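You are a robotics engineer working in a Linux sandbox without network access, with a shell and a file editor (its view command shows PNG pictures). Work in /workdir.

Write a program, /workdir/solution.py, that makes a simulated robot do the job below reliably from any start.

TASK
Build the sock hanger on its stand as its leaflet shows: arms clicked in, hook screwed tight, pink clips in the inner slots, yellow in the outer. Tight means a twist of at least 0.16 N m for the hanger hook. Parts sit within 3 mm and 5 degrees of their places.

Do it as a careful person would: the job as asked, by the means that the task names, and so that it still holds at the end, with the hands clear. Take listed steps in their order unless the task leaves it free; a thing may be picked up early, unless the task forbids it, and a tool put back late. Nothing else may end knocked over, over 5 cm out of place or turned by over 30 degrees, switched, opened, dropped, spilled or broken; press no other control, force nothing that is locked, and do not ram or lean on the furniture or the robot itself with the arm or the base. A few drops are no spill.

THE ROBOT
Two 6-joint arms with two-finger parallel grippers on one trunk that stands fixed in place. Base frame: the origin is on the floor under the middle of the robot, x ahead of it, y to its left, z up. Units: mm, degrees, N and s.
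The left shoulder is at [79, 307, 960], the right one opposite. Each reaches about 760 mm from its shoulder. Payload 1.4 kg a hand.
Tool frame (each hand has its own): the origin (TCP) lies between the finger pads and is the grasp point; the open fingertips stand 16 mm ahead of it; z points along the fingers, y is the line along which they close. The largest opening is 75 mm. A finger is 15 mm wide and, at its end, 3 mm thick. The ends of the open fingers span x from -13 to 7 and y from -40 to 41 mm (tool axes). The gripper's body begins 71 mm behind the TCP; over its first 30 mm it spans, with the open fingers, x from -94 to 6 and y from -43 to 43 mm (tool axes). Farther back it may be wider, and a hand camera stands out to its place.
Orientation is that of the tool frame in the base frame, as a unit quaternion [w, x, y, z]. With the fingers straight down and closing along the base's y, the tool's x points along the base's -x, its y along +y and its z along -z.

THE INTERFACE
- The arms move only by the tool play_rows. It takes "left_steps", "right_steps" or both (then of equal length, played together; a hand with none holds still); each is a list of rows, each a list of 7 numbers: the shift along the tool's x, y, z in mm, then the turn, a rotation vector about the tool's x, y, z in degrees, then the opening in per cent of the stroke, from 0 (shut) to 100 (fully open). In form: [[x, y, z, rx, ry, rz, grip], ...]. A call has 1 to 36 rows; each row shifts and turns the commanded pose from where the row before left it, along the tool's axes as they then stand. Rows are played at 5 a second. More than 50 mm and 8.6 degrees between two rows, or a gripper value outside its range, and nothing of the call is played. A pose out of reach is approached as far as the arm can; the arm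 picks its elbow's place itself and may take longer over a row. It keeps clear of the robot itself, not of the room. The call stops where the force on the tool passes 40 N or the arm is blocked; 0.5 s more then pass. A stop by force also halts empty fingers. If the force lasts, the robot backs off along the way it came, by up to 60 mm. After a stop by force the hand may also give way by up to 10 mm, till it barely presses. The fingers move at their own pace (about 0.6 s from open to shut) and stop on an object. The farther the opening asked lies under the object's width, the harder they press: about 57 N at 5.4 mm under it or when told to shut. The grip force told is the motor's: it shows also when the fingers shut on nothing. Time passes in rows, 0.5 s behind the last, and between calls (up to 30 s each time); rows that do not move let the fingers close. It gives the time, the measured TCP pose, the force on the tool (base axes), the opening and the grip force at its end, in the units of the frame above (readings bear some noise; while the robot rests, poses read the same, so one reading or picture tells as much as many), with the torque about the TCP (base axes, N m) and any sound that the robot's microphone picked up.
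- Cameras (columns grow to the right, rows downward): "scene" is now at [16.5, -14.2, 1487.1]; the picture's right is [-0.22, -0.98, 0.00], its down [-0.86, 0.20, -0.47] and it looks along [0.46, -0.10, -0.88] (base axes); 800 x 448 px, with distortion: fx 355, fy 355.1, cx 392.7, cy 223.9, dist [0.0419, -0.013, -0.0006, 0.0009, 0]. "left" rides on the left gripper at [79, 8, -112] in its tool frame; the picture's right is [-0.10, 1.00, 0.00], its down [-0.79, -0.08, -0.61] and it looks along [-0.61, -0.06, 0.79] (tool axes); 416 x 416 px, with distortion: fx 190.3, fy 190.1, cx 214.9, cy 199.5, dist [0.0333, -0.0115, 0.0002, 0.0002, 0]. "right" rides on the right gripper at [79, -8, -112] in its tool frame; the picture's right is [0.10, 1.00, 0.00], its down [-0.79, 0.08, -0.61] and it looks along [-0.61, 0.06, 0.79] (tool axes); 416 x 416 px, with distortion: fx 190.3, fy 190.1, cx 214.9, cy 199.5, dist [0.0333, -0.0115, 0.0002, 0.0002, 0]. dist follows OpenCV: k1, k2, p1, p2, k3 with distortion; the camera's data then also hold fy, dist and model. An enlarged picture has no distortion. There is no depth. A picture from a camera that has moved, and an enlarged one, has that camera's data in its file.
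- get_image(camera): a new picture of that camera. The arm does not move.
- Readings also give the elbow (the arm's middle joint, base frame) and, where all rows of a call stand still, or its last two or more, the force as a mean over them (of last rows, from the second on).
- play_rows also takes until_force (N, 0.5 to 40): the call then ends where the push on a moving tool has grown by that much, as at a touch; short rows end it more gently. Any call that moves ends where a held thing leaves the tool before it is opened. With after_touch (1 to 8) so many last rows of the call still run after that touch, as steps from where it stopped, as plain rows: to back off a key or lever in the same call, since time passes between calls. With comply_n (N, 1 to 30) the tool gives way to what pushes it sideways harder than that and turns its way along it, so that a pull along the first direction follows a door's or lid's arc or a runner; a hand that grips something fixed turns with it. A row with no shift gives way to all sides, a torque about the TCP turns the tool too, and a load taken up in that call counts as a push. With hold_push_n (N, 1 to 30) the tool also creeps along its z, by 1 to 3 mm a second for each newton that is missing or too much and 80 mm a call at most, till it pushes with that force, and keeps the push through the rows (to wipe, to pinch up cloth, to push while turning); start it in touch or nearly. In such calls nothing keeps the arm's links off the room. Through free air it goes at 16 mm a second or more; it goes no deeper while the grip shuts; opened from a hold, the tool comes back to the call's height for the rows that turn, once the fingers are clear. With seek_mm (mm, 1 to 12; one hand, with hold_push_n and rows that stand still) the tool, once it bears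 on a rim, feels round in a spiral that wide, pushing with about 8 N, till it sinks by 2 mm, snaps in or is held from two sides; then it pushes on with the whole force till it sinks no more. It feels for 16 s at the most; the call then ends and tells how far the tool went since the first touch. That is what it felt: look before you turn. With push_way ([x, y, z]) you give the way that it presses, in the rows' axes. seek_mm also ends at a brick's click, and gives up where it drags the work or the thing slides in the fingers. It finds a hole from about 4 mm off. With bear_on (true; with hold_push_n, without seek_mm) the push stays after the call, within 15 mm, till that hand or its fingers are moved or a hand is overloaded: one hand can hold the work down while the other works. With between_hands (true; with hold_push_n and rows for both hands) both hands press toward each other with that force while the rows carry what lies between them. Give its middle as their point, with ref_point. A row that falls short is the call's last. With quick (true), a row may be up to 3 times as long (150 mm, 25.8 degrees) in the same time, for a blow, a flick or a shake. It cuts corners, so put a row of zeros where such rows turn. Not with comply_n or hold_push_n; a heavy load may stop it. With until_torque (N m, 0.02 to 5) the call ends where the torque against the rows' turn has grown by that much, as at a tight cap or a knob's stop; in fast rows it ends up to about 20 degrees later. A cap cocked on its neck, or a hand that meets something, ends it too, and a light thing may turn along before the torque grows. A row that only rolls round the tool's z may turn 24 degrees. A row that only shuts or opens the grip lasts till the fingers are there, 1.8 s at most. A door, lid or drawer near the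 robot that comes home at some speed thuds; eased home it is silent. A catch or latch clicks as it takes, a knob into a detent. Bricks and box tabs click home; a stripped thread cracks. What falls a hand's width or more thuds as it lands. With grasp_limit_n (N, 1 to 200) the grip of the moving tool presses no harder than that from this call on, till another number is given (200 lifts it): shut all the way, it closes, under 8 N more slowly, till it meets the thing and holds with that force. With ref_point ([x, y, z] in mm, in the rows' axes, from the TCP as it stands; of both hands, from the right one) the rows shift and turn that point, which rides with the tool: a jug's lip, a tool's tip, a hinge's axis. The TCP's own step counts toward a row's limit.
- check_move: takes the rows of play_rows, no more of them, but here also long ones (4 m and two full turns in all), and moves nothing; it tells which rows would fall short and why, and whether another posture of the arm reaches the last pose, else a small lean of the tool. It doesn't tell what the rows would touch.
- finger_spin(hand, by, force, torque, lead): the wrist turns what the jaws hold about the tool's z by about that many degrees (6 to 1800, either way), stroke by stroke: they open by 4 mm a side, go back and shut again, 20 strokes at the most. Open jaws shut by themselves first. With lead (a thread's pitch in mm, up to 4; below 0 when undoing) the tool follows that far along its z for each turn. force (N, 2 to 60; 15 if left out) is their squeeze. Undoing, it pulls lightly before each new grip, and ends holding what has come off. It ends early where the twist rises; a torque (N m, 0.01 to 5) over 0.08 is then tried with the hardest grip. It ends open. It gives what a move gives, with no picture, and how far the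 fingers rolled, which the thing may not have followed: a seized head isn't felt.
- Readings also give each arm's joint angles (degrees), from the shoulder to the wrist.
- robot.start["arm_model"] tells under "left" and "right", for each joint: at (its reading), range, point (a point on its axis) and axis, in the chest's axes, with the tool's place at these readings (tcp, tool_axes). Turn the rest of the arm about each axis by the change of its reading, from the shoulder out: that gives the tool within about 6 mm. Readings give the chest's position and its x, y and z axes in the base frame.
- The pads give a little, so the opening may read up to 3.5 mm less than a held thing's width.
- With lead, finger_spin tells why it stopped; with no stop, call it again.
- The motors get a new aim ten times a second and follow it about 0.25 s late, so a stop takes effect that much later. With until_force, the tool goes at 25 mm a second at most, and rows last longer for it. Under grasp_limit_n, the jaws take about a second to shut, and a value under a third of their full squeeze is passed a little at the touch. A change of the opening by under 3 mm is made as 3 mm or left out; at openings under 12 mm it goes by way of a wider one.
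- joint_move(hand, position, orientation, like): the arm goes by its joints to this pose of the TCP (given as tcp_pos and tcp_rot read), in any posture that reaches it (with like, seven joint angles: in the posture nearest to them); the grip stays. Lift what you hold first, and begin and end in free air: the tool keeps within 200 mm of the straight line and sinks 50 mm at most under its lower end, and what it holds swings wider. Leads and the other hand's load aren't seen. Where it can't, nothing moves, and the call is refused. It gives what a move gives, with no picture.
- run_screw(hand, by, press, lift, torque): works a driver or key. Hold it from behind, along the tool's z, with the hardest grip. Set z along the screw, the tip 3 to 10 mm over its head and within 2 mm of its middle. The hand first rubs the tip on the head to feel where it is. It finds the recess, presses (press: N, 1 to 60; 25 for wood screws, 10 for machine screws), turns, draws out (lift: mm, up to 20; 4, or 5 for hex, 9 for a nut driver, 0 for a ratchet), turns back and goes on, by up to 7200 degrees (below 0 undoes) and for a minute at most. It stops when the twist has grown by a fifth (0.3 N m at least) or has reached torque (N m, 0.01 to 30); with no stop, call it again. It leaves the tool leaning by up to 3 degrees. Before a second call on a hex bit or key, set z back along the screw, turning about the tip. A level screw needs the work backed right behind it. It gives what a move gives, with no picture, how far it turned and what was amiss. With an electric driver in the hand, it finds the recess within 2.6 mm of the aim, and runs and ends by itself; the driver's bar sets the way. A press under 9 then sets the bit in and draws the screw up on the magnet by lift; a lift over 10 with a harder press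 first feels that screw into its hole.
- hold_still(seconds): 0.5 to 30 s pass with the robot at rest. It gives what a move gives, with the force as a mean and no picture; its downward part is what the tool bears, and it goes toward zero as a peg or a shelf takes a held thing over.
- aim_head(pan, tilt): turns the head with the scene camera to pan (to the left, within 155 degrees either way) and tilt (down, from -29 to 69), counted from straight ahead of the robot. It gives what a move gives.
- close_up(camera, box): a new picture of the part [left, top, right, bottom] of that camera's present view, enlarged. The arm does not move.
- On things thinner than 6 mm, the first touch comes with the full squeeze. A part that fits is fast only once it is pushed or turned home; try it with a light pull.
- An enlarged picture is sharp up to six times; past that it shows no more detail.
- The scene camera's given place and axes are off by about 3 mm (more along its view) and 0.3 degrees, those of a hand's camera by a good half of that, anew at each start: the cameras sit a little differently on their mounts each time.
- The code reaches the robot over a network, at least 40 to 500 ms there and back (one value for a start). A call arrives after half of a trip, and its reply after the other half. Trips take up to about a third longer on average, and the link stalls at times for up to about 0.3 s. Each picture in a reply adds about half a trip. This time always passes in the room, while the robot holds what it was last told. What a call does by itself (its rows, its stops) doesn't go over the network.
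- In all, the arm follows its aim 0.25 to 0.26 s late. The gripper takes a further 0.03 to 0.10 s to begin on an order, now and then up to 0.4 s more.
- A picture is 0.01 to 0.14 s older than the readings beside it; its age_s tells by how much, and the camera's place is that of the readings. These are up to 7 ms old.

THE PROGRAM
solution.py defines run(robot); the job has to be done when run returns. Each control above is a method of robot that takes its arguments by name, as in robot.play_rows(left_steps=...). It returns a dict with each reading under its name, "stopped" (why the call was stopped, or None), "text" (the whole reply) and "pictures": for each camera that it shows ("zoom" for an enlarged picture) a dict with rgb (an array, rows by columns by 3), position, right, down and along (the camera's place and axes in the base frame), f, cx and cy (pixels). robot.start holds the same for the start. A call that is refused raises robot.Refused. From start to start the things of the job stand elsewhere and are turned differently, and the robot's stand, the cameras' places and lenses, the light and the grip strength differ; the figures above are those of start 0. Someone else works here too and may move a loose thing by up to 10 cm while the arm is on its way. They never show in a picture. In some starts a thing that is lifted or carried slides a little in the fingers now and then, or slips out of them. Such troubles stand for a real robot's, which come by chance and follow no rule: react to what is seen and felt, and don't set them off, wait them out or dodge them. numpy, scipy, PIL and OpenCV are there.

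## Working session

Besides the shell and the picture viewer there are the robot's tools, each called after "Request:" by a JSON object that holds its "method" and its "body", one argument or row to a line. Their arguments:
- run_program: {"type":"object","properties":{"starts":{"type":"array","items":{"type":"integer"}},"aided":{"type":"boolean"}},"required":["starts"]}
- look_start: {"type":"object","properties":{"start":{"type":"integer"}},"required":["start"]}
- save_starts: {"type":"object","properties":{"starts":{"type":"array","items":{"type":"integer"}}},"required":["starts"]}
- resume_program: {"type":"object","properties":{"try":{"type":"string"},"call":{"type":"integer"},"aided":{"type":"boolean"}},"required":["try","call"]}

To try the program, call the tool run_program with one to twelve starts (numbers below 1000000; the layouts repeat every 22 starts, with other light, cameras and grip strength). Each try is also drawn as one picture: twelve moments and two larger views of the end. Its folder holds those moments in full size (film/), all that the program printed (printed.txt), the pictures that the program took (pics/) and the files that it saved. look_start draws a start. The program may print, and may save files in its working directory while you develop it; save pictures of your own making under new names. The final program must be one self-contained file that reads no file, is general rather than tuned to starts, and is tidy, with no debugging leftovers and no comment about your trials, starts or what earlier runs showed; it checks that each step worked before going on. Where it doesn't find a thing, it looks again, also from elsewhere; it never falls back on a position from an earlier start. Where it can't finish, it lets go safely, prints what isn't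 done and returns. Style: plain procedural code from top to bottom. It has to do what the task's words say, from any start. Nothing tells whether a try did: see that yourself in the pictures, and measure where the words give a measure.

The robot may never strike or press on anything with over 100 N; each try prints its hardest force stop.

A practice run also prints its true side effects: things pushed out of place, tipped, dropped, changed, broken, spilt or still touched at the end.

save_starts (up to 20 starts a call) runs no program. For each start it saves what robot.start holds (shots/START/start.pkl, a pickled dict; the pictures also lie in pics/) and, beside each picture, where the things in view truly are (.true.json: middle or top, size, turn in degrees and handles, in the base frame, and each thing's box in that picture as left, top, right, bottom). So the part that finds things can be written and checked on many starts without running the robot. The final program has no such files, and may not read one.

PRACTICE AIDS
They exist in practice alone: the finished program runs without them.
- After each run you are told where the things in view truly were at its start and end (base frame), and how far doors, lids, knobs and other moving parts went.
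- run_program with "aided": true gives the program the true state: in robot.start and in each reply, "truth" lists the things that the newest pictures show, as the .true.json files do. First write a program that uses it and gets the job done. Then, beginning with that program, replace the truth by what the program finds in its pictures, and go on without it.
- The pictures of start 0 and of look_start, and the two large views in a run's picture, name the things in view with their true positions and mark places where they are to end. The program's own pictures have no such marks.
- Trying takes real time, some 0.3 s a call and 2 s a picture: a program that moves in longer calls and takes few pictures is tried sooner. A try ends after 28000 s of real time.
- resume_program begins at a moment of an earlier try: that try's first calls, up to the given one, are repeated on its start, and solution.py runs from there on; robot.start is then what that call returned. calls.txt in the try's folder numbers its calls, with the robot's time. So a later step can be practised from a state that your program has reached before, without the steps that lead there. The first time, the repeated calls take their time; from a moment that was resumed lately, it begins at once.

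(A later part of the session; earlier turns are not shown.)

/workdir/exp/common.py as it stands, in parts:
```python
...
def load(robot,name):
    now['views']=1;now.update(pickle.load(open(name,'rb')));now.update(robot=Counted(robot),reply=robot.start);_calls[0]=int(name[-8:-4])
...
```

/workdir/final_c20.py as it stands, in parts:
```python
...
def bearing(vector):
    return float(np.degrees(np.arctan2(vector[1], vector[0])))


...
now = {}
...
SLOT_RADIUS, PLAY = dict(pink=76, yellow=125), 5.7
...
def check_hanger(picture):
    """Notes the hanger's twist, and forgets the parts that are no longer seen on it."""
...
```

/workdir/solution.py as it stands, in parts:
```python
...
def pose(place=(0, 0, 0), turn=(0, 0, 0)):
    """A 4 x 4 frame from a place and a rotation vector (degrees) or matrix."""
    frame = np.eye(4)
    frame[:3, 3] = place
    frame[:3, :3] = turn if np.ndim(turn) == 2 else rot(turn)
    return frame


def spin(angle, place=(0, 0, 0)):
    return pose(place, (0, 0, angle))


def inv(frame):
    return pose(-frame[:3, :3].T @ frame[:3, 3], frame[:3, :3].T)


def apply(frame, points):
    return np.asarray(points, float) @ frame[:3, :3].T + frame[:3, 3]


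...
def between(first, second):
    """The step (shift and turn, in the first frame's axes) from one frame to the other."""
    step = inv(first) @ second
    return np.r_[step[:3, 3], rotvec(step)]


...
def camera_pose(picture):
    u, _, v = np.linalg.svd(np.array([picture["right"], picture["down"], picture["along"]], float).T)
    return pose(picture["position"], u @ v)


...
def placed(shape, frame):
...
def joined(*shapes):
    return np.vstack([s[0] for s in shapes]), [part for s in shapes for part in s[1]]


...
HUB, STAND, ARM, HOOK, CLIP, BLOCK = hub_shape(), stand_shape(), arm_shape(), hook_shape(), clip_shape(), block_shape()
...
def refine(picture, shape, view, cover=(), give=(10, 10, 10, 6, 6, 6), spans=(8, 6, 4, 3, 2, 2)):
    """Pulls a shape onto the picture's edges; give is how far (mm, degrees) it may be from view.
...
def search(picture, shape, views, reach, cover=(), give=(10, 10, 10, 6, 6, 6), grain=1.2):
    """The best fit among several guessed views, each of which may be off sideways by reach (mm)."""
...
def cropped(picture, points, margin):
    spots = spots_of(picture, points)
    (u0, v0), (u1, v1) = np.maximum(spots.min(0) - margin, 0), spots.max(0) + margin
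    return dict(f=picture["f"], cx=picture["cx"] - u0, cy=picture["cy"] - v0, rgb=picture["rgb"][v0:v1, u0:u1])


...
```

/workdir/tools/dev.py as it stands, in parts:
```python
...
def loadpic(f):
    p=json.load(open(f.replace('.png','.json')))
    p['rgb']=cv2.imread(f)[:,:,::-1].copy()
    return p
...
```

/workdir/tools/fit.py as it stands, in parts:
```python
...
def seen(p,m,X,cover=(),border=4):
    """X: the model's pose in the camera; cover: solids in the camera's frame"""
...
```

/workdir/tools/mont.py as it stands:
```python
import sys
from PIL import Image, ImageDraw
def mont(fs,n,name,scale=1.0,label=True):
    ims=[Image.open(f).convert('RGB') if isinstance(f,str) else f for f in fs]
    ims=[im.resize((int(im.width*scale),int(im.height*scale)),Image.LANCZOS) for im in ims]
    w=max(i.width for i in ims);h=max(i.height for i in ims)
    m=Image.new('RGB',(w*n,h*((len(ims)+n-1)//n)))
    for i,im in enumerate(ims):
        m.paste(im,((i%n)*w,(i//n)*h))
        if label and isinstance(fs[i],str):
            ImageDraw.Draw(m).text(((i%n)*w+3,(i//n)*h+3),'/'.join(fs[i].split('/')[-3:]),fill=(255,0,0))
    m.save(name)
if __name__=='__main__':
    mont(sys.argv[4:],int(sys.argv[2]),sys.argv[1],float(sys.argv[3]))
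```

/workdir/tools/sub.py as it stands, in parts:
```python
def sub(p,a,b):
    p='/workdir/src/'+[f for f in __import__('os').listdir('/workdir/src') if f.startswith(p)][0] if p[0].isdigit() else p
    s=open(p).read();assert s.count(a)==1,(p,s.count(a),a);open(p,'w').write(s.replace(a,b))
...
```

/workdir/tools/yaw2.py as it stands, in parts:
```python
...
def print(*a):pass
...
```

```bash
cd /workdir; cat tools/yaw2.py; ls; ls -d */066* 066* 2>/dev/null | head -20
```

```text
exec(open('/workdir/tools/dev.py').read())
_p=print
def print(*a):pass
out=[]
for d in sys.argv[2:]:
    f=sorted(glob.glob(d+'/sv*.pkl'))[-1];now.clear();now.update(pickle.load(open(f,'rb')))
    p=dict(now['pano'],rgb=cv2.imread(f.replace('sv','pano').replace('.pkl','.jpg'))[:,:,::-1].copy())
    if p['camera']!='scene':continue
    whole = joined(HUB, *[placed(ARM, thing["local"]) for thing in now["built"].values() if thing["kind"] == "arm"])
    hub = scene_fit(p, whole, [now["hub"] @ spin(turn) for turn in np.arange(-9, 8, 1.5)], 2, (), (1, 1, 0.1, 0.5, 0.5, 2))
    now["twist"] = between(now["hub"], hub["frame"])[5]
    for t in now['built'].values():
        if t['kind'] not in SLOT_RADIUS:continue
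        F=frame_of(t);cov=around('scene',F,t);q=cropped(p,apply(F,CLIP[0][:,:3]),60);cv=[c@now['scene'] for c in cov];V=inv(now['scene'])@F
        s=search(q,CLIP,[V],2,cv,(1.5,1.5,1,1,1,3));y0=between(V,s['view'])[5]
        turns=np.arange(-16,17,2)
        sh=[refine(q,CLIP,s['view']@spin(a-y0),cv,(2,2,2,2,2,.1),(3,2,2))['share'] for a in turns]
        fr=[refine(q,CLIP,s['view']@spin(a-y0),cv,(2,2,2,2,2,10),(3,2,2,2)) for a in (-8,0,8)]
        view=wrap(bearing(inv(V)[:3,3]),180)
        out.append(dict(run=d[5:],name=t['name'],pos=F[:2,3].round(),view=view,y0=y0,share=s['share'],count=s['count'],sh=sh,free=[(between(V,h['view'])[5],h['share'],np.sqrt(np.linalg.pinv(h['info'])[5,5])) for h in fr]))
pickle.dump(out,open(sys.argv[1],'wb'))
__pycache__
exp
final_c19.py
final_c20.py
pics
runs
shots
solution.py
src
src_c10
src_c11
src_c12
src_c13
src_c14
src_c15
src_c16
src_c18
src_c19
src_c20
src_c8
src_c9
start0
tools
runs/066_start176
runs/066_start177
runs/066_start178
runs/066_start179
runs/066_start180
runs/066_start182
runs/066_start183
runs/066_start184
runs/066_start185
runs/066_start186
runs/066_start193
runs/066_start196
```

```bash
cd /workdir; grep -n "def check_hanger" -B 32 -A 60 solution.py; ls /tmp/*.py | tail -30; ls -t /tmp/*.py | head -5
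```

```text
1206-
1207-def find_leaflet(small, large, places):
1208-    """Where the leaflet shows, and its frame: it is the large white patch nearest to the hub."""
1209-    away = np.linalg.norm(places - now["hub"][:3, 3], axis=2)
1210-    labels = cv2.connectedComponents(large * (away < 450))[1]
1211-    if not labels.any():
1212-        raise lost("the leaflet")
1213-    patch = labels == labels.flat[np.where(labels > 0, away, np.inf).argmin()]
1214-    hull = cv2.convexHull(cv2.findNonZero(patch.astype(np.uint8)))[:, 0]
1215-    corners = places[hull[:, 1], hull[:, 0]]
1216-    runs = np.roll(corners, -1, 0) - corners
1217-    i = np.argmax([np.cross(side, UP) @ unit(corner + side / 2 - now["hub"][:3, 3]) for corner, side in zip(corners, runs)])
1218-    foot = spin(bearing(-runs[i]), corners[i] + runs[i] / 2)
1219-    views = [inv(now["scene"]) @ foot @ spin(turn) @ pose((x, 0, 0)) for x in range(-105, 106, 15) for turn in (-4, -2, 0, 2, 4)]
1220-    fit = search(small, LEAFLET, views, 8, give=(10, 10, 0.01, 0.01, 0.01, 3))
1221-    return cv2.fillConvexPoly(large * 0, hull, 1), now["scene"] @ fit["view"]
1222-
1223-
1224-def other_leaflets(places):
1225-    """The frames of leaflets that stand beside the kit's, from the places of their white."""
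1226-    x, y, _ = apply(inv(now["table"]), places).T
1227-    sides = [(side, (x > 50) & (x < 260) & (side * y > 300)) for side in (1, -1)]
1228-    return [now["table"] @ spin(-90, (x[near].min(), side * (abs(y[near]).min() + 205), TABLE - HUB_TOP))
1229-            for side, near in sides if near.sum() > 200]
1230-
1231-
1232-def scene_fit(picture, shape, frames, reach, cover, give):
1233-    fit = search(cropped(picture, apply(frames[0], shape[0][:, :3]), 60), shape,
1234-                 [inv(now["scene"]) @ frame for frame in frames], reach, [part @ now["scene"] for part in cover], give)
1235-    return dict(fit, frame=now["scene"] @ fit["view"])
1236-
1237-
1238:def check_hanger(picture):
1239-    """Notes the hanger's twist, and forgets the parts that are no longer seen on it."""
1240-    whole = joined(HUB, *[placed(ARM, thing["local"]) for thing in now["built"].values() if thing["kind"] == "arm"])
1241-    hub = scene_fit(picture, whole, [now["hub"] @ spin(turn) for turn in np.arange(-9, 8, 1.5)], 2, (), (1, 1, 0.1, 0.5, 0.5, 2))
1242-    if hub["share"] < 0.45:
1243-        raise lost("the hanger on its stand")
1244-    now["twist"] = between(now["hub"], hub["frame"])[5]
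1245-    arms_off = {}
1246-    for thing in sorted(hung(), key=lambda thing: thing["kind"] in SLOT_RADIUS):
1247-        frame = (arms_off.get(thing["name"][1], EYE) if thing["kind"] in SLOT_RADIUS else EYE) @ frame_of(thing)
1248-        frames = [frame @ spin(turn) for turn in (range(0, 360, 15) if thing["kind"] == "hook" else (0,))]
1249-        cover = around("scene", frames[0], thing)
1250-        seen = scene_fit(picture, KIT[thing["kind"]]["shape"], frames, 2, cover, (1.5, 1.5, 1, 1, 1, 3))
1251-        if seen["share"] < (0.56 if thing["kind"] in SLOT_RADIUS else 0.4):
1252-            now["built"].pop(thing["name"], None)
1253-            now["things"] = [other for other in now["things"] if other is not thing]
1254-        elif thing["kind"] == "arm":
1255-            arms_off[thing["name"][1]] = seen["frame"] @ inv(frame)
1256-        elif thing["kind"] == "hook":
1257-            thing["local"] = thing["local"] @ spin(bearing((inv(frames[0]) @ seen["frame"])[:3, 0]))
1258-
1259-
1260-def find_placed(picture, kinds):
1261-    """Seeks the unfound parts of some kinds in their places on the hanger, where they may have been left unfinished."""
1262-    for stop in [on_hanger(kind, k) for kind in kinds for k in vacant(kind)]:
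1263-        kind = stop["kind"]
1264-        if not unfound(kind) or kind in SLOT_RADIUS and ("arm", stop["name"][1]) not in now["built"]:
1265-            continue
1266-        frames = [stop["frame"] @ spin(yaw) for yaw in range(0, dict(arm=1, hook=360).get(kind, 180), 20)]
1267-        if kind in SLOT_RADIUS:
1268-            frames = [perch for frame in frames for perch in perches(frame, stop)]
1269-        seen = scene_fit(picture, KIT[kind]["shape"], frames, 7, around("scene", frames[0]), (3, 3, 3, 3, 3, 5))
1270-        shades = shades_at(picture, spots_of(picture, apply(seen["frame"], KIT[kind]["spot"] + np.c_[circle(4, 8), np.zeros(8)])))
1271-        if seen["share"] < 0.6 or tints(shades[None])[kind].mean() < 0.5:
1272-            continue
1273-        if kind in SLOT_RADIUS:
1274-            now["things"].append(dict(stop, local=inv(hanger()) @ seen["frame"]))
1275-        elif kind == "hook":
1276-            now["built"][stop["name"]], now["tight"] = on_hanger(kind, 0, bearing((inv(hanger()) @ seen["frame"])[:3, 0])), 0
1277-        else:
1278-            now["built"][stop["name"]], now["suspect"] = stop, points_of(stop).mean(0)
1279-
1280-
1281-def look_again(suspects):
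1282-    """Seeks the unfound parts with the hands' cameras: at some suspect places first, then from all round the hanger."""
1283-    ring = [apply(now["table"], (x, y, TABLE - HUB_TOP))
1284-            for x, y in ((-110, 0), (-30, 130), (-30, -130), (-220, -140), (-220, 140), (0, 300))]
1285-    ways = np.array(list(itertools.product(range(-120, 121, 15), range(-15, 35, 15), (130, 170))))
1286-    for spot, aside in [(spot, aside) for spot in suspects for aside in (0, 70, -70)] + [(spot, 0) for spot in ring]:
1287-        if not any(map(unfound, COUNTS)):
1288-            break
1289-        tools = np.array([tool_pose(spot, heading, tilt) @ pose((-12, 0, -back)) for heading, tilt, back in ways])
1290-        inward = bearing(now["hub"][:3, 3] - spot) + aside
1291-        poorer = (wrap(ways[:, 0] - inward) / 40) ** 2 + ((ways[:, 1] - 10) / 25) ** 2 + ways[:, 2] / 40
1292-        try:
1293-            hand, i = easiest(tools, 75, reliefs(), poorer)
1294-        except Trouble:
1295-            continue
1296-        approach(hand, tools[i], 75)
1297-        picture = panorama(hand)
1298-        small = shrunk(picture, 4)
/tmp/alt.py
/tmp/an.py
/tmp/an2.py
/tmp/blk.py
/tmp/d.py
/tmp/e.py
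/tmp/e1.py
/tmp/e2.py
/tmp/e3.py
/tmp/e4.py
/tmp/ed.py
/tmp/fr.py
/tmp/hk.py
/tmp/hk2.py
/tmp/m.py
/tmp/pg.py
/tmp/pk.py
/tmp/resume.py
/tmp/st.py
/tmp/svreg.py
/tmp/t.py
/tmp/t1.py
/tmp/t8.py
/tmp/tilts.py
/tmp/y.py
/tmp/y2.py
/tmp/z.py
/tmp/y2.py
/tmp/y.py
/tmp/z.py
/tmp/fr.py
/tmp/st.py
```

```bash
cd /workdir; cat /tmp/y2.py; echo ------; cat /tmp/y.py | head -40; python3 - <<'E'
import pickle,numpy as np
o=pickle.load(open('/tmp/ya.pkl','rb'))+pickle.load(open('/tmp/yb.pkl','rb'))
y=np.array([e['y0'] for e in o]);print(len(y),np.sort(abs(y))[-14:].round(1))
E
```

```text
exec(open('/workdir/tools/dev.py').read())
d='runs/066_start185/pics/'
H=spin(30,(555,-70,809.5));whole=joined(HUB,*[placed(ARM,spin(60*k)) for k in range(6)])
ims=[]
for n,reach in ((989,25),(993,25),(997,25),(1006,25),(1090,10),(1120,10),(1166,10),(1187,10)):
    p=loadpic(d+'%d_zoom.png'%n);C=camera_pose(p)
    f=search(p,whole,[inv(C)@H@spin(t) for t in range(-8,12,2)],reach,(),(10,10,10,3,3,3));f=refine(p,whole,f['view'],(),(10,10,10,3,3,3))
    V=f['view']@pose((125,0,9));cov=placed(whole,f['view'])[1]+placed(CLIP,f['view']@pose((76,0,9)))[1]
    g=search(p,CLIP,[V],3,cov,(2,2,1,2,2,.1))
    sh=[refine(p,CLIP,g['view']@spin(t),cov,(2,2,2,2,2,.1),(3,2,2))['share'] for t in range(-12,21,2)]
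    h=refine(p,CLIP,g['view']@spin(3),cov,(2,2,2,2,2,10),(3,2,2,2))
    print(n,round(f['share'],2),round(between(inv(C)@H,f['view'])[5],1),g['count'],np.round(sh,2),'free',between(V,h['view'])[5].round(1),round(h['share'],2))
    u=pixels(p,apply(V,(0,0,-30))[None])[0].astype(int);im=cv2.copyMakeBorder(p['rgb'],80,80,80,80,0)[u[1]:u[1]+160,u[0]+20:u[0]+140];ims.append(cv2.resize(im,None,fx=4,fy=4,interpolation=cv2.INTER_CUBIC))
sheet(ims,4)
------
exec(open('/workdir/tools/dev.py').read())
d='runs/066_start185/pics/'
A=spin(30,(555,-70,809.5))
a=loadpic(d+'941_zoom.png');c=loadpic(d+'942_zoom.png');C=camera_pose(a)
best=None
for tl in itertools.product((-4,0,4),repeat=3):
    g=inv(C)@A@pose((100,0,0),tl)@pose((-100,0,0))
    f=search(a,ARM,[g],22,(),(10,10,10,4,4,4))
    if best is None or f['share']>best['share']:best=f
f=refine(a,ARM,best['view'],(),(10,10,10,5,5,5));print(f['share'],f['count'],between(inv(C)@A,f['view']))
V=f['view']@pose((125,0,9));cov=placed(ARM,f['view'])[1]
g=search(c,CLIP,[V],8,cov,(3,3,.3,3,3,2));print(g['share'],g['count'],between(V,g['view']))
print('view dir',bearing(inv(V)[:3,3]),inv(V)[:3,3])
for t in range(-12,17,2):
    h=refine(c,CLIP,g['view']@spin(t-between(V,g['view'])[5]),cov,(2,2,2,2,2,.1),(4,3,2,2));print(t,round(h['share'],3),h['count'],between(V,h['view']))
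s=spun(dict(g,picture=c,cover=cov,frame=g['view']));print('spun',between(V,s['view']))
pickle.dump((c,V,g,cov),open('/tmp/y.pkl','wb'))
y=between(V,g['view'])[5]
sheet([draw(a,ARM,f['view'])]+[draw(c,CLIP,refine(c,CLIP,g['view']@spin(t-y),cov,(2,2,2,2,2,.1),(4,3,2,2))['view'],cov,4)[:1100,500:1100] for t in (0,7)],3)
432 [2.7 2.7 2.8 2.9 2.9 2.9 3.  3.2 3.3 3.3 3.3 3.8 4.  4.3]
```

```bash
cd /workdir; cat > /tmp/y3.py <<'E'
exec(open('/workdir/tools/dev.py').read())
d='runs/066_start185/pics/'
H=spin(30,(555,-70,809.5));whole=joined(HUB,*[placed(ARM,spin(60*k)) for k in range(6)])
for n,reach in ((1006,25),(1090,10),(1120,10),(1166,10),(1187,10)):
    p=loadpic(d+'%d_zoom.png'%n);C=camera_pose(p)
    f=search(p,whole,[inv(C)@H@spin(t) for t in range(-8,12,2)],reach,(),(10,10,10,3,3,3));f=refine(p,whole,f['view'],(),(10,10,10,3,3,3))
    V=f['view']@pose((125,0,9));cov=placed(whole,f['view'])[1]+placed(CLIP,f['view']@pose((76,0,9)))[1]
    g=search(cropped(p,apply(C@V,CLIP[0][:,:3]),60),CLIP,[V],2,cov,(1.5,1.5,1,1,1,3))
    print(n,between(V,g['view']).round(1),round(g['share'],2))
E
time python3 /tmp/y3.py; grep -n '"bound"' solution.py; grep -n "def hung" -A6 solution.py; grep -n "^def survey" -A45 solution.py
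```

```text
1471:        urge = total.min() * (-1 if aside else 1) + 1000 * (things[i].get("bound") == name)
1600:    urgent = hindered([thing for thing in now["things"] if thing["site"] == "table" and "bound" not in thing], coming)
2065:        stop.update(local=inv(hub) @ fit["frame"], bound=stop.get("bound", stop["name"]))
2088:    if "bound" not in stop:
927:def hung():
928-    return [thing for thing in now["things"] if "local" in thing] + list(now["built"].values())
929-
930-
931-def hanger_points():
932-    return np.vstack([apply(hanger(), HUB_POINTS)] + [points_of(thing) for thing in hung()])
933-
1303:def survey():
1304-    """Looks over the table anew: what is in its place, where the other parts are and what else is in the way."""
1305-    for hand in HANDS:
1306-        park(hand)
1307-    picture = panorama("scene")
1308-    if now["built"]:
1309-        check_hanger(picture)
1310-    small = shrunk(picture, 3)
1311-    tint, places, built = tints(small["rgb"]), ground_of(small), stamp(small, hanger_points(), 2)
1312-    large = cv2.morphologyEx((tint["hook"] * (1 - built) > 0.5).astype(np.uint8), cv2.MORPH_CLOSE, disc(5))
1313-    large = cv2.morphologyEx(large, cv2.MORPH_OPEN, disc(14))
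1314-    leaflet, now["leaflet"] = find_leaflet(small, large, places)
1315-    now["table"] = max((now["hub"] @ spin(30 + 60 * k) for k in range(6)), key=lambda frame: frame[:3, 0] @ now["leaflet"][:3, 1])
1316-    walls = [apply(easel, LEAFLET_POINTS) for easel in [now["leaflet"]] + other_leaflets(places[large > leaflet])]
1317-    area = (from_hub(places) < 560) * (places[..., 0] > 130)
1318-    filled = (tint["wood"] + tint["pink"] + tint["yellow"]) * (1 - built)
1319-    block = next(find_lying(picture, small, filled, area, "block", KIT["block"]["rests"], 15), None)
1320-    if block is None:
1321-        raise lost("the block of clips")
1322-    now["block"], area = block, area * (1 - leaflet)
1323-    now["things"] = find_standing(small, tint, block, built) + [thing for thing in now["things"] if "local" in thing]
1324-    find_placed(picture, SLOT_RADIUS)
1325-    likely = area * (1 + on_ground(places.reshape(-1, 3)).reshape(area.shape))
1326-    find_parts(picture, small, likely, False)
1327-    find_placed(picture, ("arm", "hook"))
1328-    unknown = 1 - known_in(small)
1329-    wood = tint["wood"] * unknown * (1 - stamp(small, apply(block, KIT["block"]["bulk"]), 3)) * area
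1330-    wood = on_level(small, np.argwhere(cv2.morphologyEx(wood, cv2.MORPH_OPEN, disc(1)) > 0.5)[:, ::-1], TABLE + 15)
1331-    now["clutter"] = np.vstack([*walls, wood, wood[~on_ground(wood)] + 20 * UP])
1332-    blots = [standing_out(tint[kind] * unknown, 4) * likely for kind in COUNTS if unfound(kind)]
1333-    look_again([on_level(small, [np.unravel_index(blot.argmax(), blot.shape)[::-1]], TABLE + 20)[0] for blot in blots])
1334-
1335-
1336-# ---------------------------------------------------------------- choosing hand, grip and way
1337-
1338-HOP = 7.0
1339-ROLLS = (0, 3, -3, 5, -5, 7, -7, 9, -9)
1340-
1341-
1342-def way_out(stop, maps):
1343-    """The shift that takes a part out of its slot or from under the hanger; None where it can be lifted straight."""
1344-    points = points_of(stop)
1345-    if stop["site"] == "slot":
1346-        return slot_way(stop) * (15 + ((frame_of(stop)[:3, 3] - points) @ slot_way(stop)).max()) + 5 * UP
1347-    low = stop["site"] == "table" and points[:, 2].max() < HUB_TOP
1348-    if low and (maps[2][cells(points[from_hub(points) < 155])] > HUB_TOP).any():Traceback (most recent call last):
  File "/tmp/y3.py", line 8, in <module>
    g=search(cropped(p,apply(C@V,CLIP[0][:,:3]),60),CLIP,[V],2,cov,(1.5,1.5,1,1,1,3))
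             ~~~~~~~^^^^^^^^^^^^^^^^^^^^^^^^^^^^^^^
  File "/workdir/src/60_survey.py", line 49, in cropped
    spots = spots_of(picture, points)
  File "/workdir/src/10_geom.py", line 202, in spots_of
    points = apply(inv(picture["eye"]), places).clip((-np.inf, -np.inf, 1), None)
                       ~~~~~~~^^^^^^^
KeyError: 'eye'

real	0m2.848s
user	0m3.297s
sys	0m0.095s
```

```bash
cd /workdir; sed -i 's/cropped(p,apply(C@V,CLIP\[0\]\[:,:3\]),60)/p/' /tmp/y3.py; time python3 /tmp/y3.py; sed -n 1440,1490p solution.py
```

```text
1006 [-0.1  0.3 -0.8 -0.  -0.1  1.4] 0.54
1090 [ 0.  -0.2 -0.4  0.9  0.6  5.7] 0.93
1120 [ 0.  -0.2 -0.4  0.9  0.6  5.7] 0.94
1166 [-0.  -0.3 -0.4  1.   0.7  5.3] 0.96
1187 [-0.2  0.1  0.   0.9  0.6  5.4] 0.96
    return [[on_hanger(kind, k, yaw) for yaw in range(0, 360, 20 if kind == "hook" else 180)] for k in free]


def routes(things, urgent=(), aside=()):
    """For each free place, the first move on the easiest way there; the most awkward place comes first.

    A way has up to two stops between. With aside (parts to keep clear of), it begins with one on the table.
    A move is the place's name, the thing, the hand, the grip, the stop and the slant at which to let go there."""
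    kind, habit = things[0]["kind"], ((abs(TILTS) - 25) / 45) ** 2 + 0.5 * (TILTS < 0)
    picks = np.array([efforts(thing, reliefs(thing), True) + habit for thing in things])
    haste = np.reshape([20 * among(thing, urgent) for thing in things], (-1, 1, 1, 1))
    maps, moves, stops = reliefs(*things[:len(things) == 1]), [], None
    for goal in open_goals(kind):
        ends = np.array([efforts(stop, maps, False) for stop in goal])
        options, onward, name = goal, ends, goal[0]["name"]
        if aside or (picks + ends.min(0) - haste).min() > HOP - haste.max():
            if stops is None:
                later = reliefs(*things[:len(things) == 1], more=aside)
                stops = [] if aside else slot_stops(kind)
                stops += table_stops(kind, later) if aside or any(thing["site"] == "table" for thing in things) else []
                takes = np.array([efforts(stop, later, True) for stop in stops]).reshape(-1, *ends.shape[1:])
                leaves = np.reshape([tipped(c).min(0) if slanting(stop) else c for stop, c in zip(stops, takes)], takes.shape)
            for _ in range(2):
                worth = HOP + (takes + habit + onward.min(0)).min((1, 2, 3))
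                options = goal + [dict(stop, bound=name) for stop in stops]
                onward = np.concatenate([ends, leaves + worth[:, None, None, None]])
            onward[:len(goal)] += np.inf if aside else 0
        total = picks + onward.min(0)
        i, *grip = np.unravel_index((total - haste).argmin(), total.shape)
        stop = options[onward[(slice(None), *grip)].argmin()]
        slant = 5 * (tipped(efforts(stop, later, True))[(slice(None), *grip)].argmin() - 6) if slanting(stop) else 0
        urge = total.min() * (-1 if aside else 1) + 1000 * (things[i].get("bound") == name)
        if total.min() < np.inf:
            moves.append((urge, name, things[i], HANDS[grip[0]], KIT[kind]["grips"][grip[1], grip[2]], stop, slant))
    return [move_[1:] for move_ in sorted(moves, key=lambda move_: -move_[0])]


def hindered(things, arms):
    """The things that get harder to take once these arms stand."""
    return [thing for thing in things if arms and
            efforts(thing, reliefs(thing, more=arms), True).min() > efforts(thing, reliefs(thing), True).min() + 2.5]


def grounded(kind, frame):
    return raised(frame, TABLE - apply(frame, KIT[kind]["bulk"])[:, 2].min())


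def odd_grips(thing):
    """Grips on the thin stretches of a part as it lies, in the part's frame. They may be somewhat askew."""
    kind, frame = thing["kind"], thing["frame"]
    along, outline = bearing(frame[:3, :3] @ KIT[kind]["long"]), KIT[kind]["shape"][0][::4, :3]
real	0m7.729s
user	0m8.184s
sys	0m0.121s
```

```bash
cd /workdir; cat tools/sub.py | head -20; cat tools/final.sh; grep -n "def check_hanger" src/*.py; grep -n "shunned=\[\]" src/*.py; nproc; ls -d runs/*/ | wc -l; for d in runs/*/; do ls $d/sv*.pkl >/dev/null 2>&1 && echo -n "$d "; done | tr ' ' '\n' | tail -50 | tr '\n' ' '; grep -n "^COUNTS" solution.py; grep -n "def frame_of" -A4 solution.py; grep -n "def on_hanger" -A10 solution.py; grep -n "def choose" -A25 solution.py
```

```text
def sub(p,a,b):
    p='/workdir/src/'+[f for f in __import__('os').listdir('/workdir/src') if f.startswith(p)][0] if p[0].isdigit() else p
    s=open(p).read();assert s.count(a)==1,(p,s.count(a),a);open(p,'w').write(s.replace(a,b))
def cut(p,a,b,new):
    import os
    p='/workdir/src/'+[f for f in os.listdir('/workdir/src') if f.startswith(p)][0]
    s=open(p).read();i=s.index(a);j=s.index(b,i) if b else len(s);open(p,'w').write(s[:i]+new+s[j:])
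#!/bin/bash
cd /workdir; cat src/*.py | grep -v '#dbg$' > solution.py; python3 -m py_compile solution.py && wc -l solution.py; python3 -m pyflakes solution.py 2>/dev/null
src/60_survey.py:213:def check_hanger(picture):
src/80_build.py:612:               built={}, homes={}, things=[], shunned=[], missed=[], pressed=[])
2
263
runs/056_start115/ runs/056_start116/ runs/056_start117/ runs/056_start118/ runs/056_start119/ runs/056_start120/ runs/056_start121/ runs/056_start128/ runs/056_start131/ runs/057_start120/ runs/058_start121/ runs/059_start132/ runs/059_start133/ runs/059_start134/ runs/059_start135/ runs/059_start136/ runs/059_start137/ runs/059_start138/ runs/059_start139/ runs/059_start140/ runs/059_start141/ runs/059_start142/ runs/059_start143/ runs/060_start134/ runs/061_start144/ runs/061_start145/ runs/061_start146/ runs/061_start147/ runs/061_start148/ runs/061_start149/ runs/061_start150/ runs/061_start151/ runs/061_start152/ runs/061_start153/ runs/061_start156/ runs/061_start159/ runs/062_start154/ runs/062_start155/ runs/062_start156/ runs/062_start157/ runs/062_start158/ runs/062_start159/ runs/062_start160/ runs/062_start161/ runs/062_start162/ runs/062_start163/ runs/062_start164/ runs/062_start165/ runs/064_start162/ runs/065_start164/ 459:COUNTS = dict(arm=6, hook=1, pink=6, yellow=6)
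919:def frame_of(thing):
920-    return hanger() @ thing["local"] if "local" in thing else thing["frame"]
921-
922-
923-def points_of(thing):
896:def on_hanger(kind, k, yaw=0):
897-    """The k-th place for a kind of part, with the part turned there by yaw."""
898-    site, place = dict(arm=("pocket", (0, 0, 0)), hook=("stud", (0, 0, 17.3))).get(kind) or ("slot", (SLOT_RADIUS[kind], 0, 9))
899-    local = spin(60 * k) @ spin(yaw, place)
900-    return dict(kind=kind, site=site, name=(kind, k), local=local, frame=hanger() @ local)
901-
902-
903-def vacant(kind):
904-    """The numbers of the places for a kind of part in which nothing is known to be."""
905-    taken = list(now["built"]) + [thing.get("name") for thing in now["things"]]
906-    return [k for k in range(COUNTS[kind]) if (kind, k) not in taken]
1594:def choose(kind):
1595-    """The next move of a kind of part, if there is one. What an arm of the hanger would shut in is used or put aside before."""
1596-    things = [thing for thing in now["things"] if thing["kind"] == kind]
1597-    if not things:
1598-        raise lost("the next %s part" % kind)
1599-    coming = arms_to_come()
1600-    urgent = hindered([thing for thing in now["things"] if thing["site"] == "table" and "bound" not in thing], coming)
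1601-    fallen = [thing for thing in things if thing.get("fallen") or kind == "arm" and lean(thing["frame"]) > 30]
1602-    moves = routes([thing for thing in things if thing["site"] == "slot"][:1] or things, urgent + fallen)
1603-    if not moves:
1604-        return None
1605-    for name, thing, *rest in moves:
1606-        if not hindered([other for other in urgent if other is not thing], [on_hanger(*name)]):
1607-            return thing, *rest
1608-    for thing in hindered([other for other in urgent if other is not moves[0][1]], [on_hanger(*moves[0][0])]):
1609-        for move_ in routes([thing], aside=coming):
1610-            return move_[1:]
1611-    return moves[0][1:]
1612-
1613-
1614-def clearing_move(kind):
1615-    """The move that lays the nearest neighbour of a shut-in part aside."""
1616-    shut_in = [thing for thing in now["things"] if thing["kind"] == kind]
1617-    near = [(np.linalg.norm(points_of(thing)[::9, None, :2] - points_of(other)[::9, :2], axis=2).min(), other)
1618-            for thing in shut_in for other in now["things"] if other["kind"] != kind and "local" not in other]
1619-    for gap, other in sorted(near, key=lambda pair: pair[0]):
```

```bash
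cd /workdir; python3 - <<'E'
import sys;sys.path.insert(0,'tools')
from sub import *
sub('60','''    """Notes the hanger's twist, and forgets the parts that are no longer seen on it."""''','''    """Notes the hanger's twist and forgets the parts no longer seen on it. A clip seen askew is, once, to be hung anew."""''')
sub('60','''            thing["local"] = thing["local"] @ spin(bearing((inv(frames[0]) @ seen["frame"])[:3, 0]))
''','''            thing["local"] = thing["local"] @ spin(bearing((inv(frames[0]) @ seen["frame"])[:3, 0]))
        elif now["built"].get(thing["name"]) is thing and thing["name"] not in now["askew"]:
            turn = between(frame, seen["frame"])[5]
            TURNS.append((thing["name"], round(turn, 1), round(seen["share"], 2))) #dbg
            if abs(turn) > 4.6 and seen["share"] > 0.8:
                now["askew"].append(thing["name"])
                now["things"].append(dict(now["built"].pop(thing["name"]), local=thing["local"] @ spin(turn), bound=thing["name"]))
''')
sub('80','shunned=[], missed=[], pressed=[])','shunned=[], missed=[], pressed=[], askew=[])')
E
cat > tools/yaw3.py <<'E'
exec(open('/workdir/tools/dev.py').read())
import time
_p=print
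def print(*a):pass
t0=time.time()
for d in sys.argv[1:]:
    fs=sorted(glob.glob(d+'/sv*.pkl'));seen=set()
    for f in fs[::-1]:
        if time.time()-t0>170:sys.exit()
        now.clear();now.update(pickle.load(open(f,'rb')));now['askew']=[]
        n=sum(k[0] in SLOT_RADIUS for k in now['built'])
        if not n or n in seen:continue
        seen.add(n)
        p=dict(now['pano'],rgb=cv2.imread(f.replace('sv','pano').replace('.pkl','.jpg'))[:,:,::-1].copy())
        if p['camera']!='scene':continue
        TURNS=[]
        check_hanger(p)
        _p(d[5:],f[-10:],n,len(TURNS),[t for t in TURNS if abs(t[1])>3],'minshare',min([t[2] for t in TURNS],default=0),now['askew'],flush=True)
E
export OMP_NUM_THREADS=1 OPENBLAS_NUM_THREADS=1; (python3 tools/yaw3.py runs/062_start* runs/059_start13[2-7] > /tmp/a.txt 2>&1 &  python3 tools/yaw3.py runs/061_start* runs/059_start13[89] runs/059_start14* > /tmp/b.txt 2>&1; wait); cat /tmp/a.txt /tmp/b.txt | sed 's/np.float64//g'
```

```text
062_start154 sv1060.pkl 12 12 [] minshare 0.79 []
062_start154 sv0833.pkl 6 6 [] minshare 0.81 []
062_start155 sv1012.pkl 12 12 [] minshare 0.83 []
062_start155 sv0763.pkl 6 6 [] minshare 0.75 []
062_start156 sv1361.pkl 12 12 [] minshare 0.74 []
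062_start156 sv1118.pkl 6 6 [] minshare 0.77 []
062_start157 sv1174.pkl 12 12 [] minshare 0.77 []
062_start157 sv0930.pkl 6 6 [] minshare 0.81 []
062_start158 sv1096.pkl 12 12 [] minshare 0.8 []
062_start158 sv0846.pkl 6 6 [] minshare 0.87 []
062_start159 sv1342.pkl 12 12 [] minshare 0.75 []
062_start159 sv1097.pkl 6 6 [] minshare 0.79 []
062_start160 sv0957.pkl 12 12 [] minshare 0.75 []
062_start160 sv0731.pkl 6 6 [] minshare 0.74 []
062_start161 sv1167.pkl 12 12 [] minshare 0.81 []
062_start161 sv0923.pkl 6 6 [] minshare 0.72 []
062_start162 sv1036.pkl 12 12 [] minshare 0.76 []
062_start162 sv0815.pkl 6 6 [] minshare 0.76 []
062_start163 sv1102.pkl 12 12 [] minshare 0.81 []
062_start163 sv0814.pkl 6 6 [] minshare 0.81 []
062_start164 sv1125.pkl 12 12 [(('yellow', 2), (-4.0), 0.86)] minshare 0.81 []
062_start164 sv0892.pkl 6 6 [] minshare 0.8 []
062_start165 sv1567.pkl 12 12 [(('yellow', 5), (3.4), 0.87)] minshare 0.87 []
062_start165 sv1300.pkl 7 7 [] minshare 0.84 []
062_start165 sv1187.pkl 6 6 [] minshare 0.87 []
059_start132 sv1194.pkl 12 12 [] minshare 0.81 []
059_start132 sv0944.pkl 6 6 [] minshare 0.81 []
059_start133 sv1080.pkl 12 12 [] minshare 0.8 []
059_start133 sv0829.pkl 6 6 [] minshare 0.79 []
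059_start134 sv1347.pkl 12 12 [] minshare 0.78 []
059_start134 sv1111.pkl 6 6 [(('pink', 2), (3.1), 0.87)] minshare 0.78 []
059_start134 sv0916.pkl 1 1 [] minshare 0.86 []
059_start135 sv1091.pkl 12 12 [] minshare 0.8 []
059_start135 sv0849.pkl 6 6 [] minshare 0.83 []
059_start136 sv0988.pkl 12 12 [] minshare 0.81 []
059_start136 sv0751.pkl 6 6 [(('pink', 5), (3.6), 0.8)] minshare 0.8 []
059_start137 sv1342.pkl 12 12 [] minshare 0.69 []
059_start137 sv1061.pkl 6 6 [] minshare 0.74 []
061_start144 sv1110.pkl 12 12 [] minshare 0.85 []
061_start144 sv0881.pkl 6 6 [] minshare 0.86 []
061_start145 sv0981.pkl 12 12 [(('yellow', 1), (3.1), 0.87)] minshare 0.74 []
061_start145 sv0720.pkl 6 6 [] minshare 0.78 []
061_start146 sv1015.pkl 12 12 [] minshare 0.81 []
061_start146 sv0779.pkl 6 6 [] minshare 0.81 []
061_start147 sv1050.pkl 12 12 [(('pink', 2), (3.3), 0.85), (('yellow', 5), (3.7), 0.88)] minshare 0.85 []
061_start147 sv0815.pkl 6 6 [] minshare 0.82 []
061_start148 sv1103.pkl 12 12 [(('yellow', 5), (4.0), 0.86)] minshare 0.85 []
061_start148 sv0848.pkl 6 6 [] minshare 0.81 []
061_start149 sv1038.pkl 12 12 [(('yellow', 5), (3.1), 0.83)] minshare 0.8 []
061_start149 sv0801.pkl 6 6 [] minshare 0.77 []
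061_start150 sv1198.pkl 12 12 [] minshare 0.72 []
061_start150 sv0929.pkl 6 6 [] minshare 0.77 []
061_start151 sv1034.pkl 12 12 [(('yellow', 2), (3.2), 0.89)] minshare 0.82 []
061_start151 sv0804.pkl 6 6 [] minshare 0.81 []
061_start152 sv1126.pkl 12 12 [] minshare 0.75 []
061_start152 sv0893.pkl 6 6 [] minshare 0.79 []
061_start153 sv1092.pkl 12 12 [] minshare 0.79 []
061_start153 sv0849.pkl 6 6 [] minshare 0.78 []
061_start156 sv1358.pkl 12 12 [] minshare 0.76 []
061_start156 sv1072.pkl 6 6 [] minshare 0.8 []
061_start159 sv1266.pkl 12 12 [(('yellow', 5), (3.3), 0.86)] minshare 0.69 []
061_start159 sv1019.pkl 6 6 [] minshare 0.75 []
059_start138 sv1003.pkl 12 12 [] minshare 0.83 []
059_start138 sv0774.pkl 6 6 [] minshare 0.81 []
059_start139 sv1049.pkl 12 12 [] minshare 0.79 []
059_start139 sv0815.pkl 6 6 [] minshare 0.71 []
059_start140 sv1104.pkl 12 12 [] minshare 0.85 []
059_start140 sv0836.pkl 6 6 [] minshare 0.78 []
059_start141 sv1063.pkl 12 12 [(('yellow', 5), (4.1), 0.82)] minshare 0.81 []
059_start141 sv0764.pkl 6 6 [] minshare 0.79 []
059_start142 sv1116.pkl 12 12 [(('yellow', 2), (3.5), 0.88)] minshare 0.78 []
059_start142 sv0855.pkl 6 6 [] minshare 0.81 []
059_start143 sv1142.pkl 12 12 [(('yellow', 0), (3.3), 0.92)] minshare 0.74 []
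059_start143 sv0876.pkl 6 6 [] minshare 0.83 []
```

```bash
cd /workdir; python3 - <<'E'
import sys;sys.path.insert(0,'tools')
from sub import *
sub('60','''            TURNS.append((thing["name"], round(turn, 1), round(seen["share"], 2))) #dbg
            if abs(turn) > 4.6 and seen["share"] > 0.8:
''','''            if abs(turn) > 4.6:
''')
E
tools/final.sh; python3 tools/lint.py; diff final_c20.py solution.py; cp solution.py final_c21.py; cp -r src src_c21; sed -n 1432,1443p solution.py
```

```text
2444 solution.py
unused {'run'}
long [(1262, 131)]
blank3 []
1239c1239
<     """Notes the hanger's twist, and forgets the parts that are no longer seen on it."""
---
>     """Notes the hanger's twist and forgets the parts no longer seen on it. A clip seen askew is, once, to be hung anew."""
1257a1258,1262
>         elif now["built"].get(thing["name"]) is thing and thing["name"] not in now["askew"]:
>             turn = between(frame, seen["frame"])[5]
>             if abs(turn) > 4.6:
>                 now["askew"].append(thing["name"])
>                 now["things"].append(dict(now["built"].pop(thing["name"]), local=thing["local"] @ spin(turn), bound=thing["name"]))
2436c2441
<                built={}, homes={}, things=[], shunned=[], missed=[], pressed=[])
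---
>                built={}, homes={}, things=[], shunned=[], missed=[], pressed=[], askew=[])
    local = stop["local"] @ pose((0, 0, -9), (roll, 0, 0)) @ pose((0, 0, 9))
    return dict(stop, local=local, frame=hanger() @ local, strain=abs(roll) * 0.7)


def open_goals(kind):
    """The free places for a kind of part; each is a list of stops that are all equally right.

    As in the leaflet, three arms go into every other pocket first."""
    free = [k for k in range(COUNTS[kind]) if (kind, k) not in now["built"]]
    if kind == "arm" and 3 < len(free) < 6:
        free = [k for k in free if ("arm", (k + 2) % 6) in now["built"] or ("arm", (k + 4) % 6) in now["built"]]
    if kind == "arm":
```

```bash
cd /workdir; python3 - <<'E'
import sys;sys.path.insert(0,'tools')
from sub import *
sub('60','''                now["things"].append(dict(now["built"].pop(thing["name"]), local=thing["local"] @ spin(turn), bound=thing["name"]))
''','''                thing.update(local=thing["local"] @ spin(turn), bound=thing["name"])
                now["things"].append(now["built"].pop(thing["name"]))
''')
E
tools/final.sh; python3 tools/lint.py; cp solution.py final_c21.py; rm -r src_c21; cp -r src src_c21; sed -n 1238,1266p solution.py
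```

```text
2445 solution.py
unused {'run'}
long []
blank3 []
def check_hanger(picture):
    """Notes the hanger's twist and forgets the parts no longer seen on it. A clip seen askew is, once, to be hung anew."""
    whole = joined(HUB, *[placed(ARM, thing["local"]) for thing in now["built"].values() if thing["kind"] == "arm"])
    hub = scene_fit(picture, whole, [now["hub"] @ spin(turn) for turn in np.arange(-9, 8, 1.5)], 2, (), (1, 1, 0.1, 0.5, 0.5, 2))
    if hub["share"] < 0.45:
        raise lost("the hanger on its stand")
    now["twist"] = between(now["hub"], hub["frame"])[5]
    arms_off = {}
    for thing in sorted(hung(), key=lambda thing: thing["kind"] in SLOT_RADIUS):
        frame = (arms_off.get(thing["name"][1], EYE) if thing["kind"] in SLOT_RADIUS else EYE) @ frame_of(thing)
        frames = [frame @ spin(turn) for turn in (range(0, 360, 15) if thing["kind"] == "hook" else (0,))]
        cover = around("scene", frames[0], thing)
        seen = scene_fit(picture, KIT[thing["kind"]]["shape"], frames, 2, cover, (1.5, 1.5, 1, 1, 1, 3))
        if seen["share"] < (0.56 if thing["kind"] in SLOT_RADIUS else 0.4):
            now["built"].pop(thing["name"], None)
            now["things"] = [other for other in now["things"] if other is not thing]
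        elif thing["kind"] == "arm":
            arms_off[thing["name"][1]] = seen["frame"] @ inv(frame)
        elif thing["kind"] == "hook":
            thing["local"] = thing["local"] @ spin(bearing((inv(frames[0]) @ seen["frame"])[:3, 0]))
        elif now["built"].get(thing["name"]) is thing and thing["name"] not in now["askew"]:
            turn = between(frame, seen["frame"])[5]
            if abs(turn) > 4.6:
                now["askew"].append(thing["name"])
                thing.update(local=thing["local"] @ spin(turn), bound=thing["name"])
                now["things"].append(now["built"].pop(thing["name"]))


def find_placed(picture, kinds):
```

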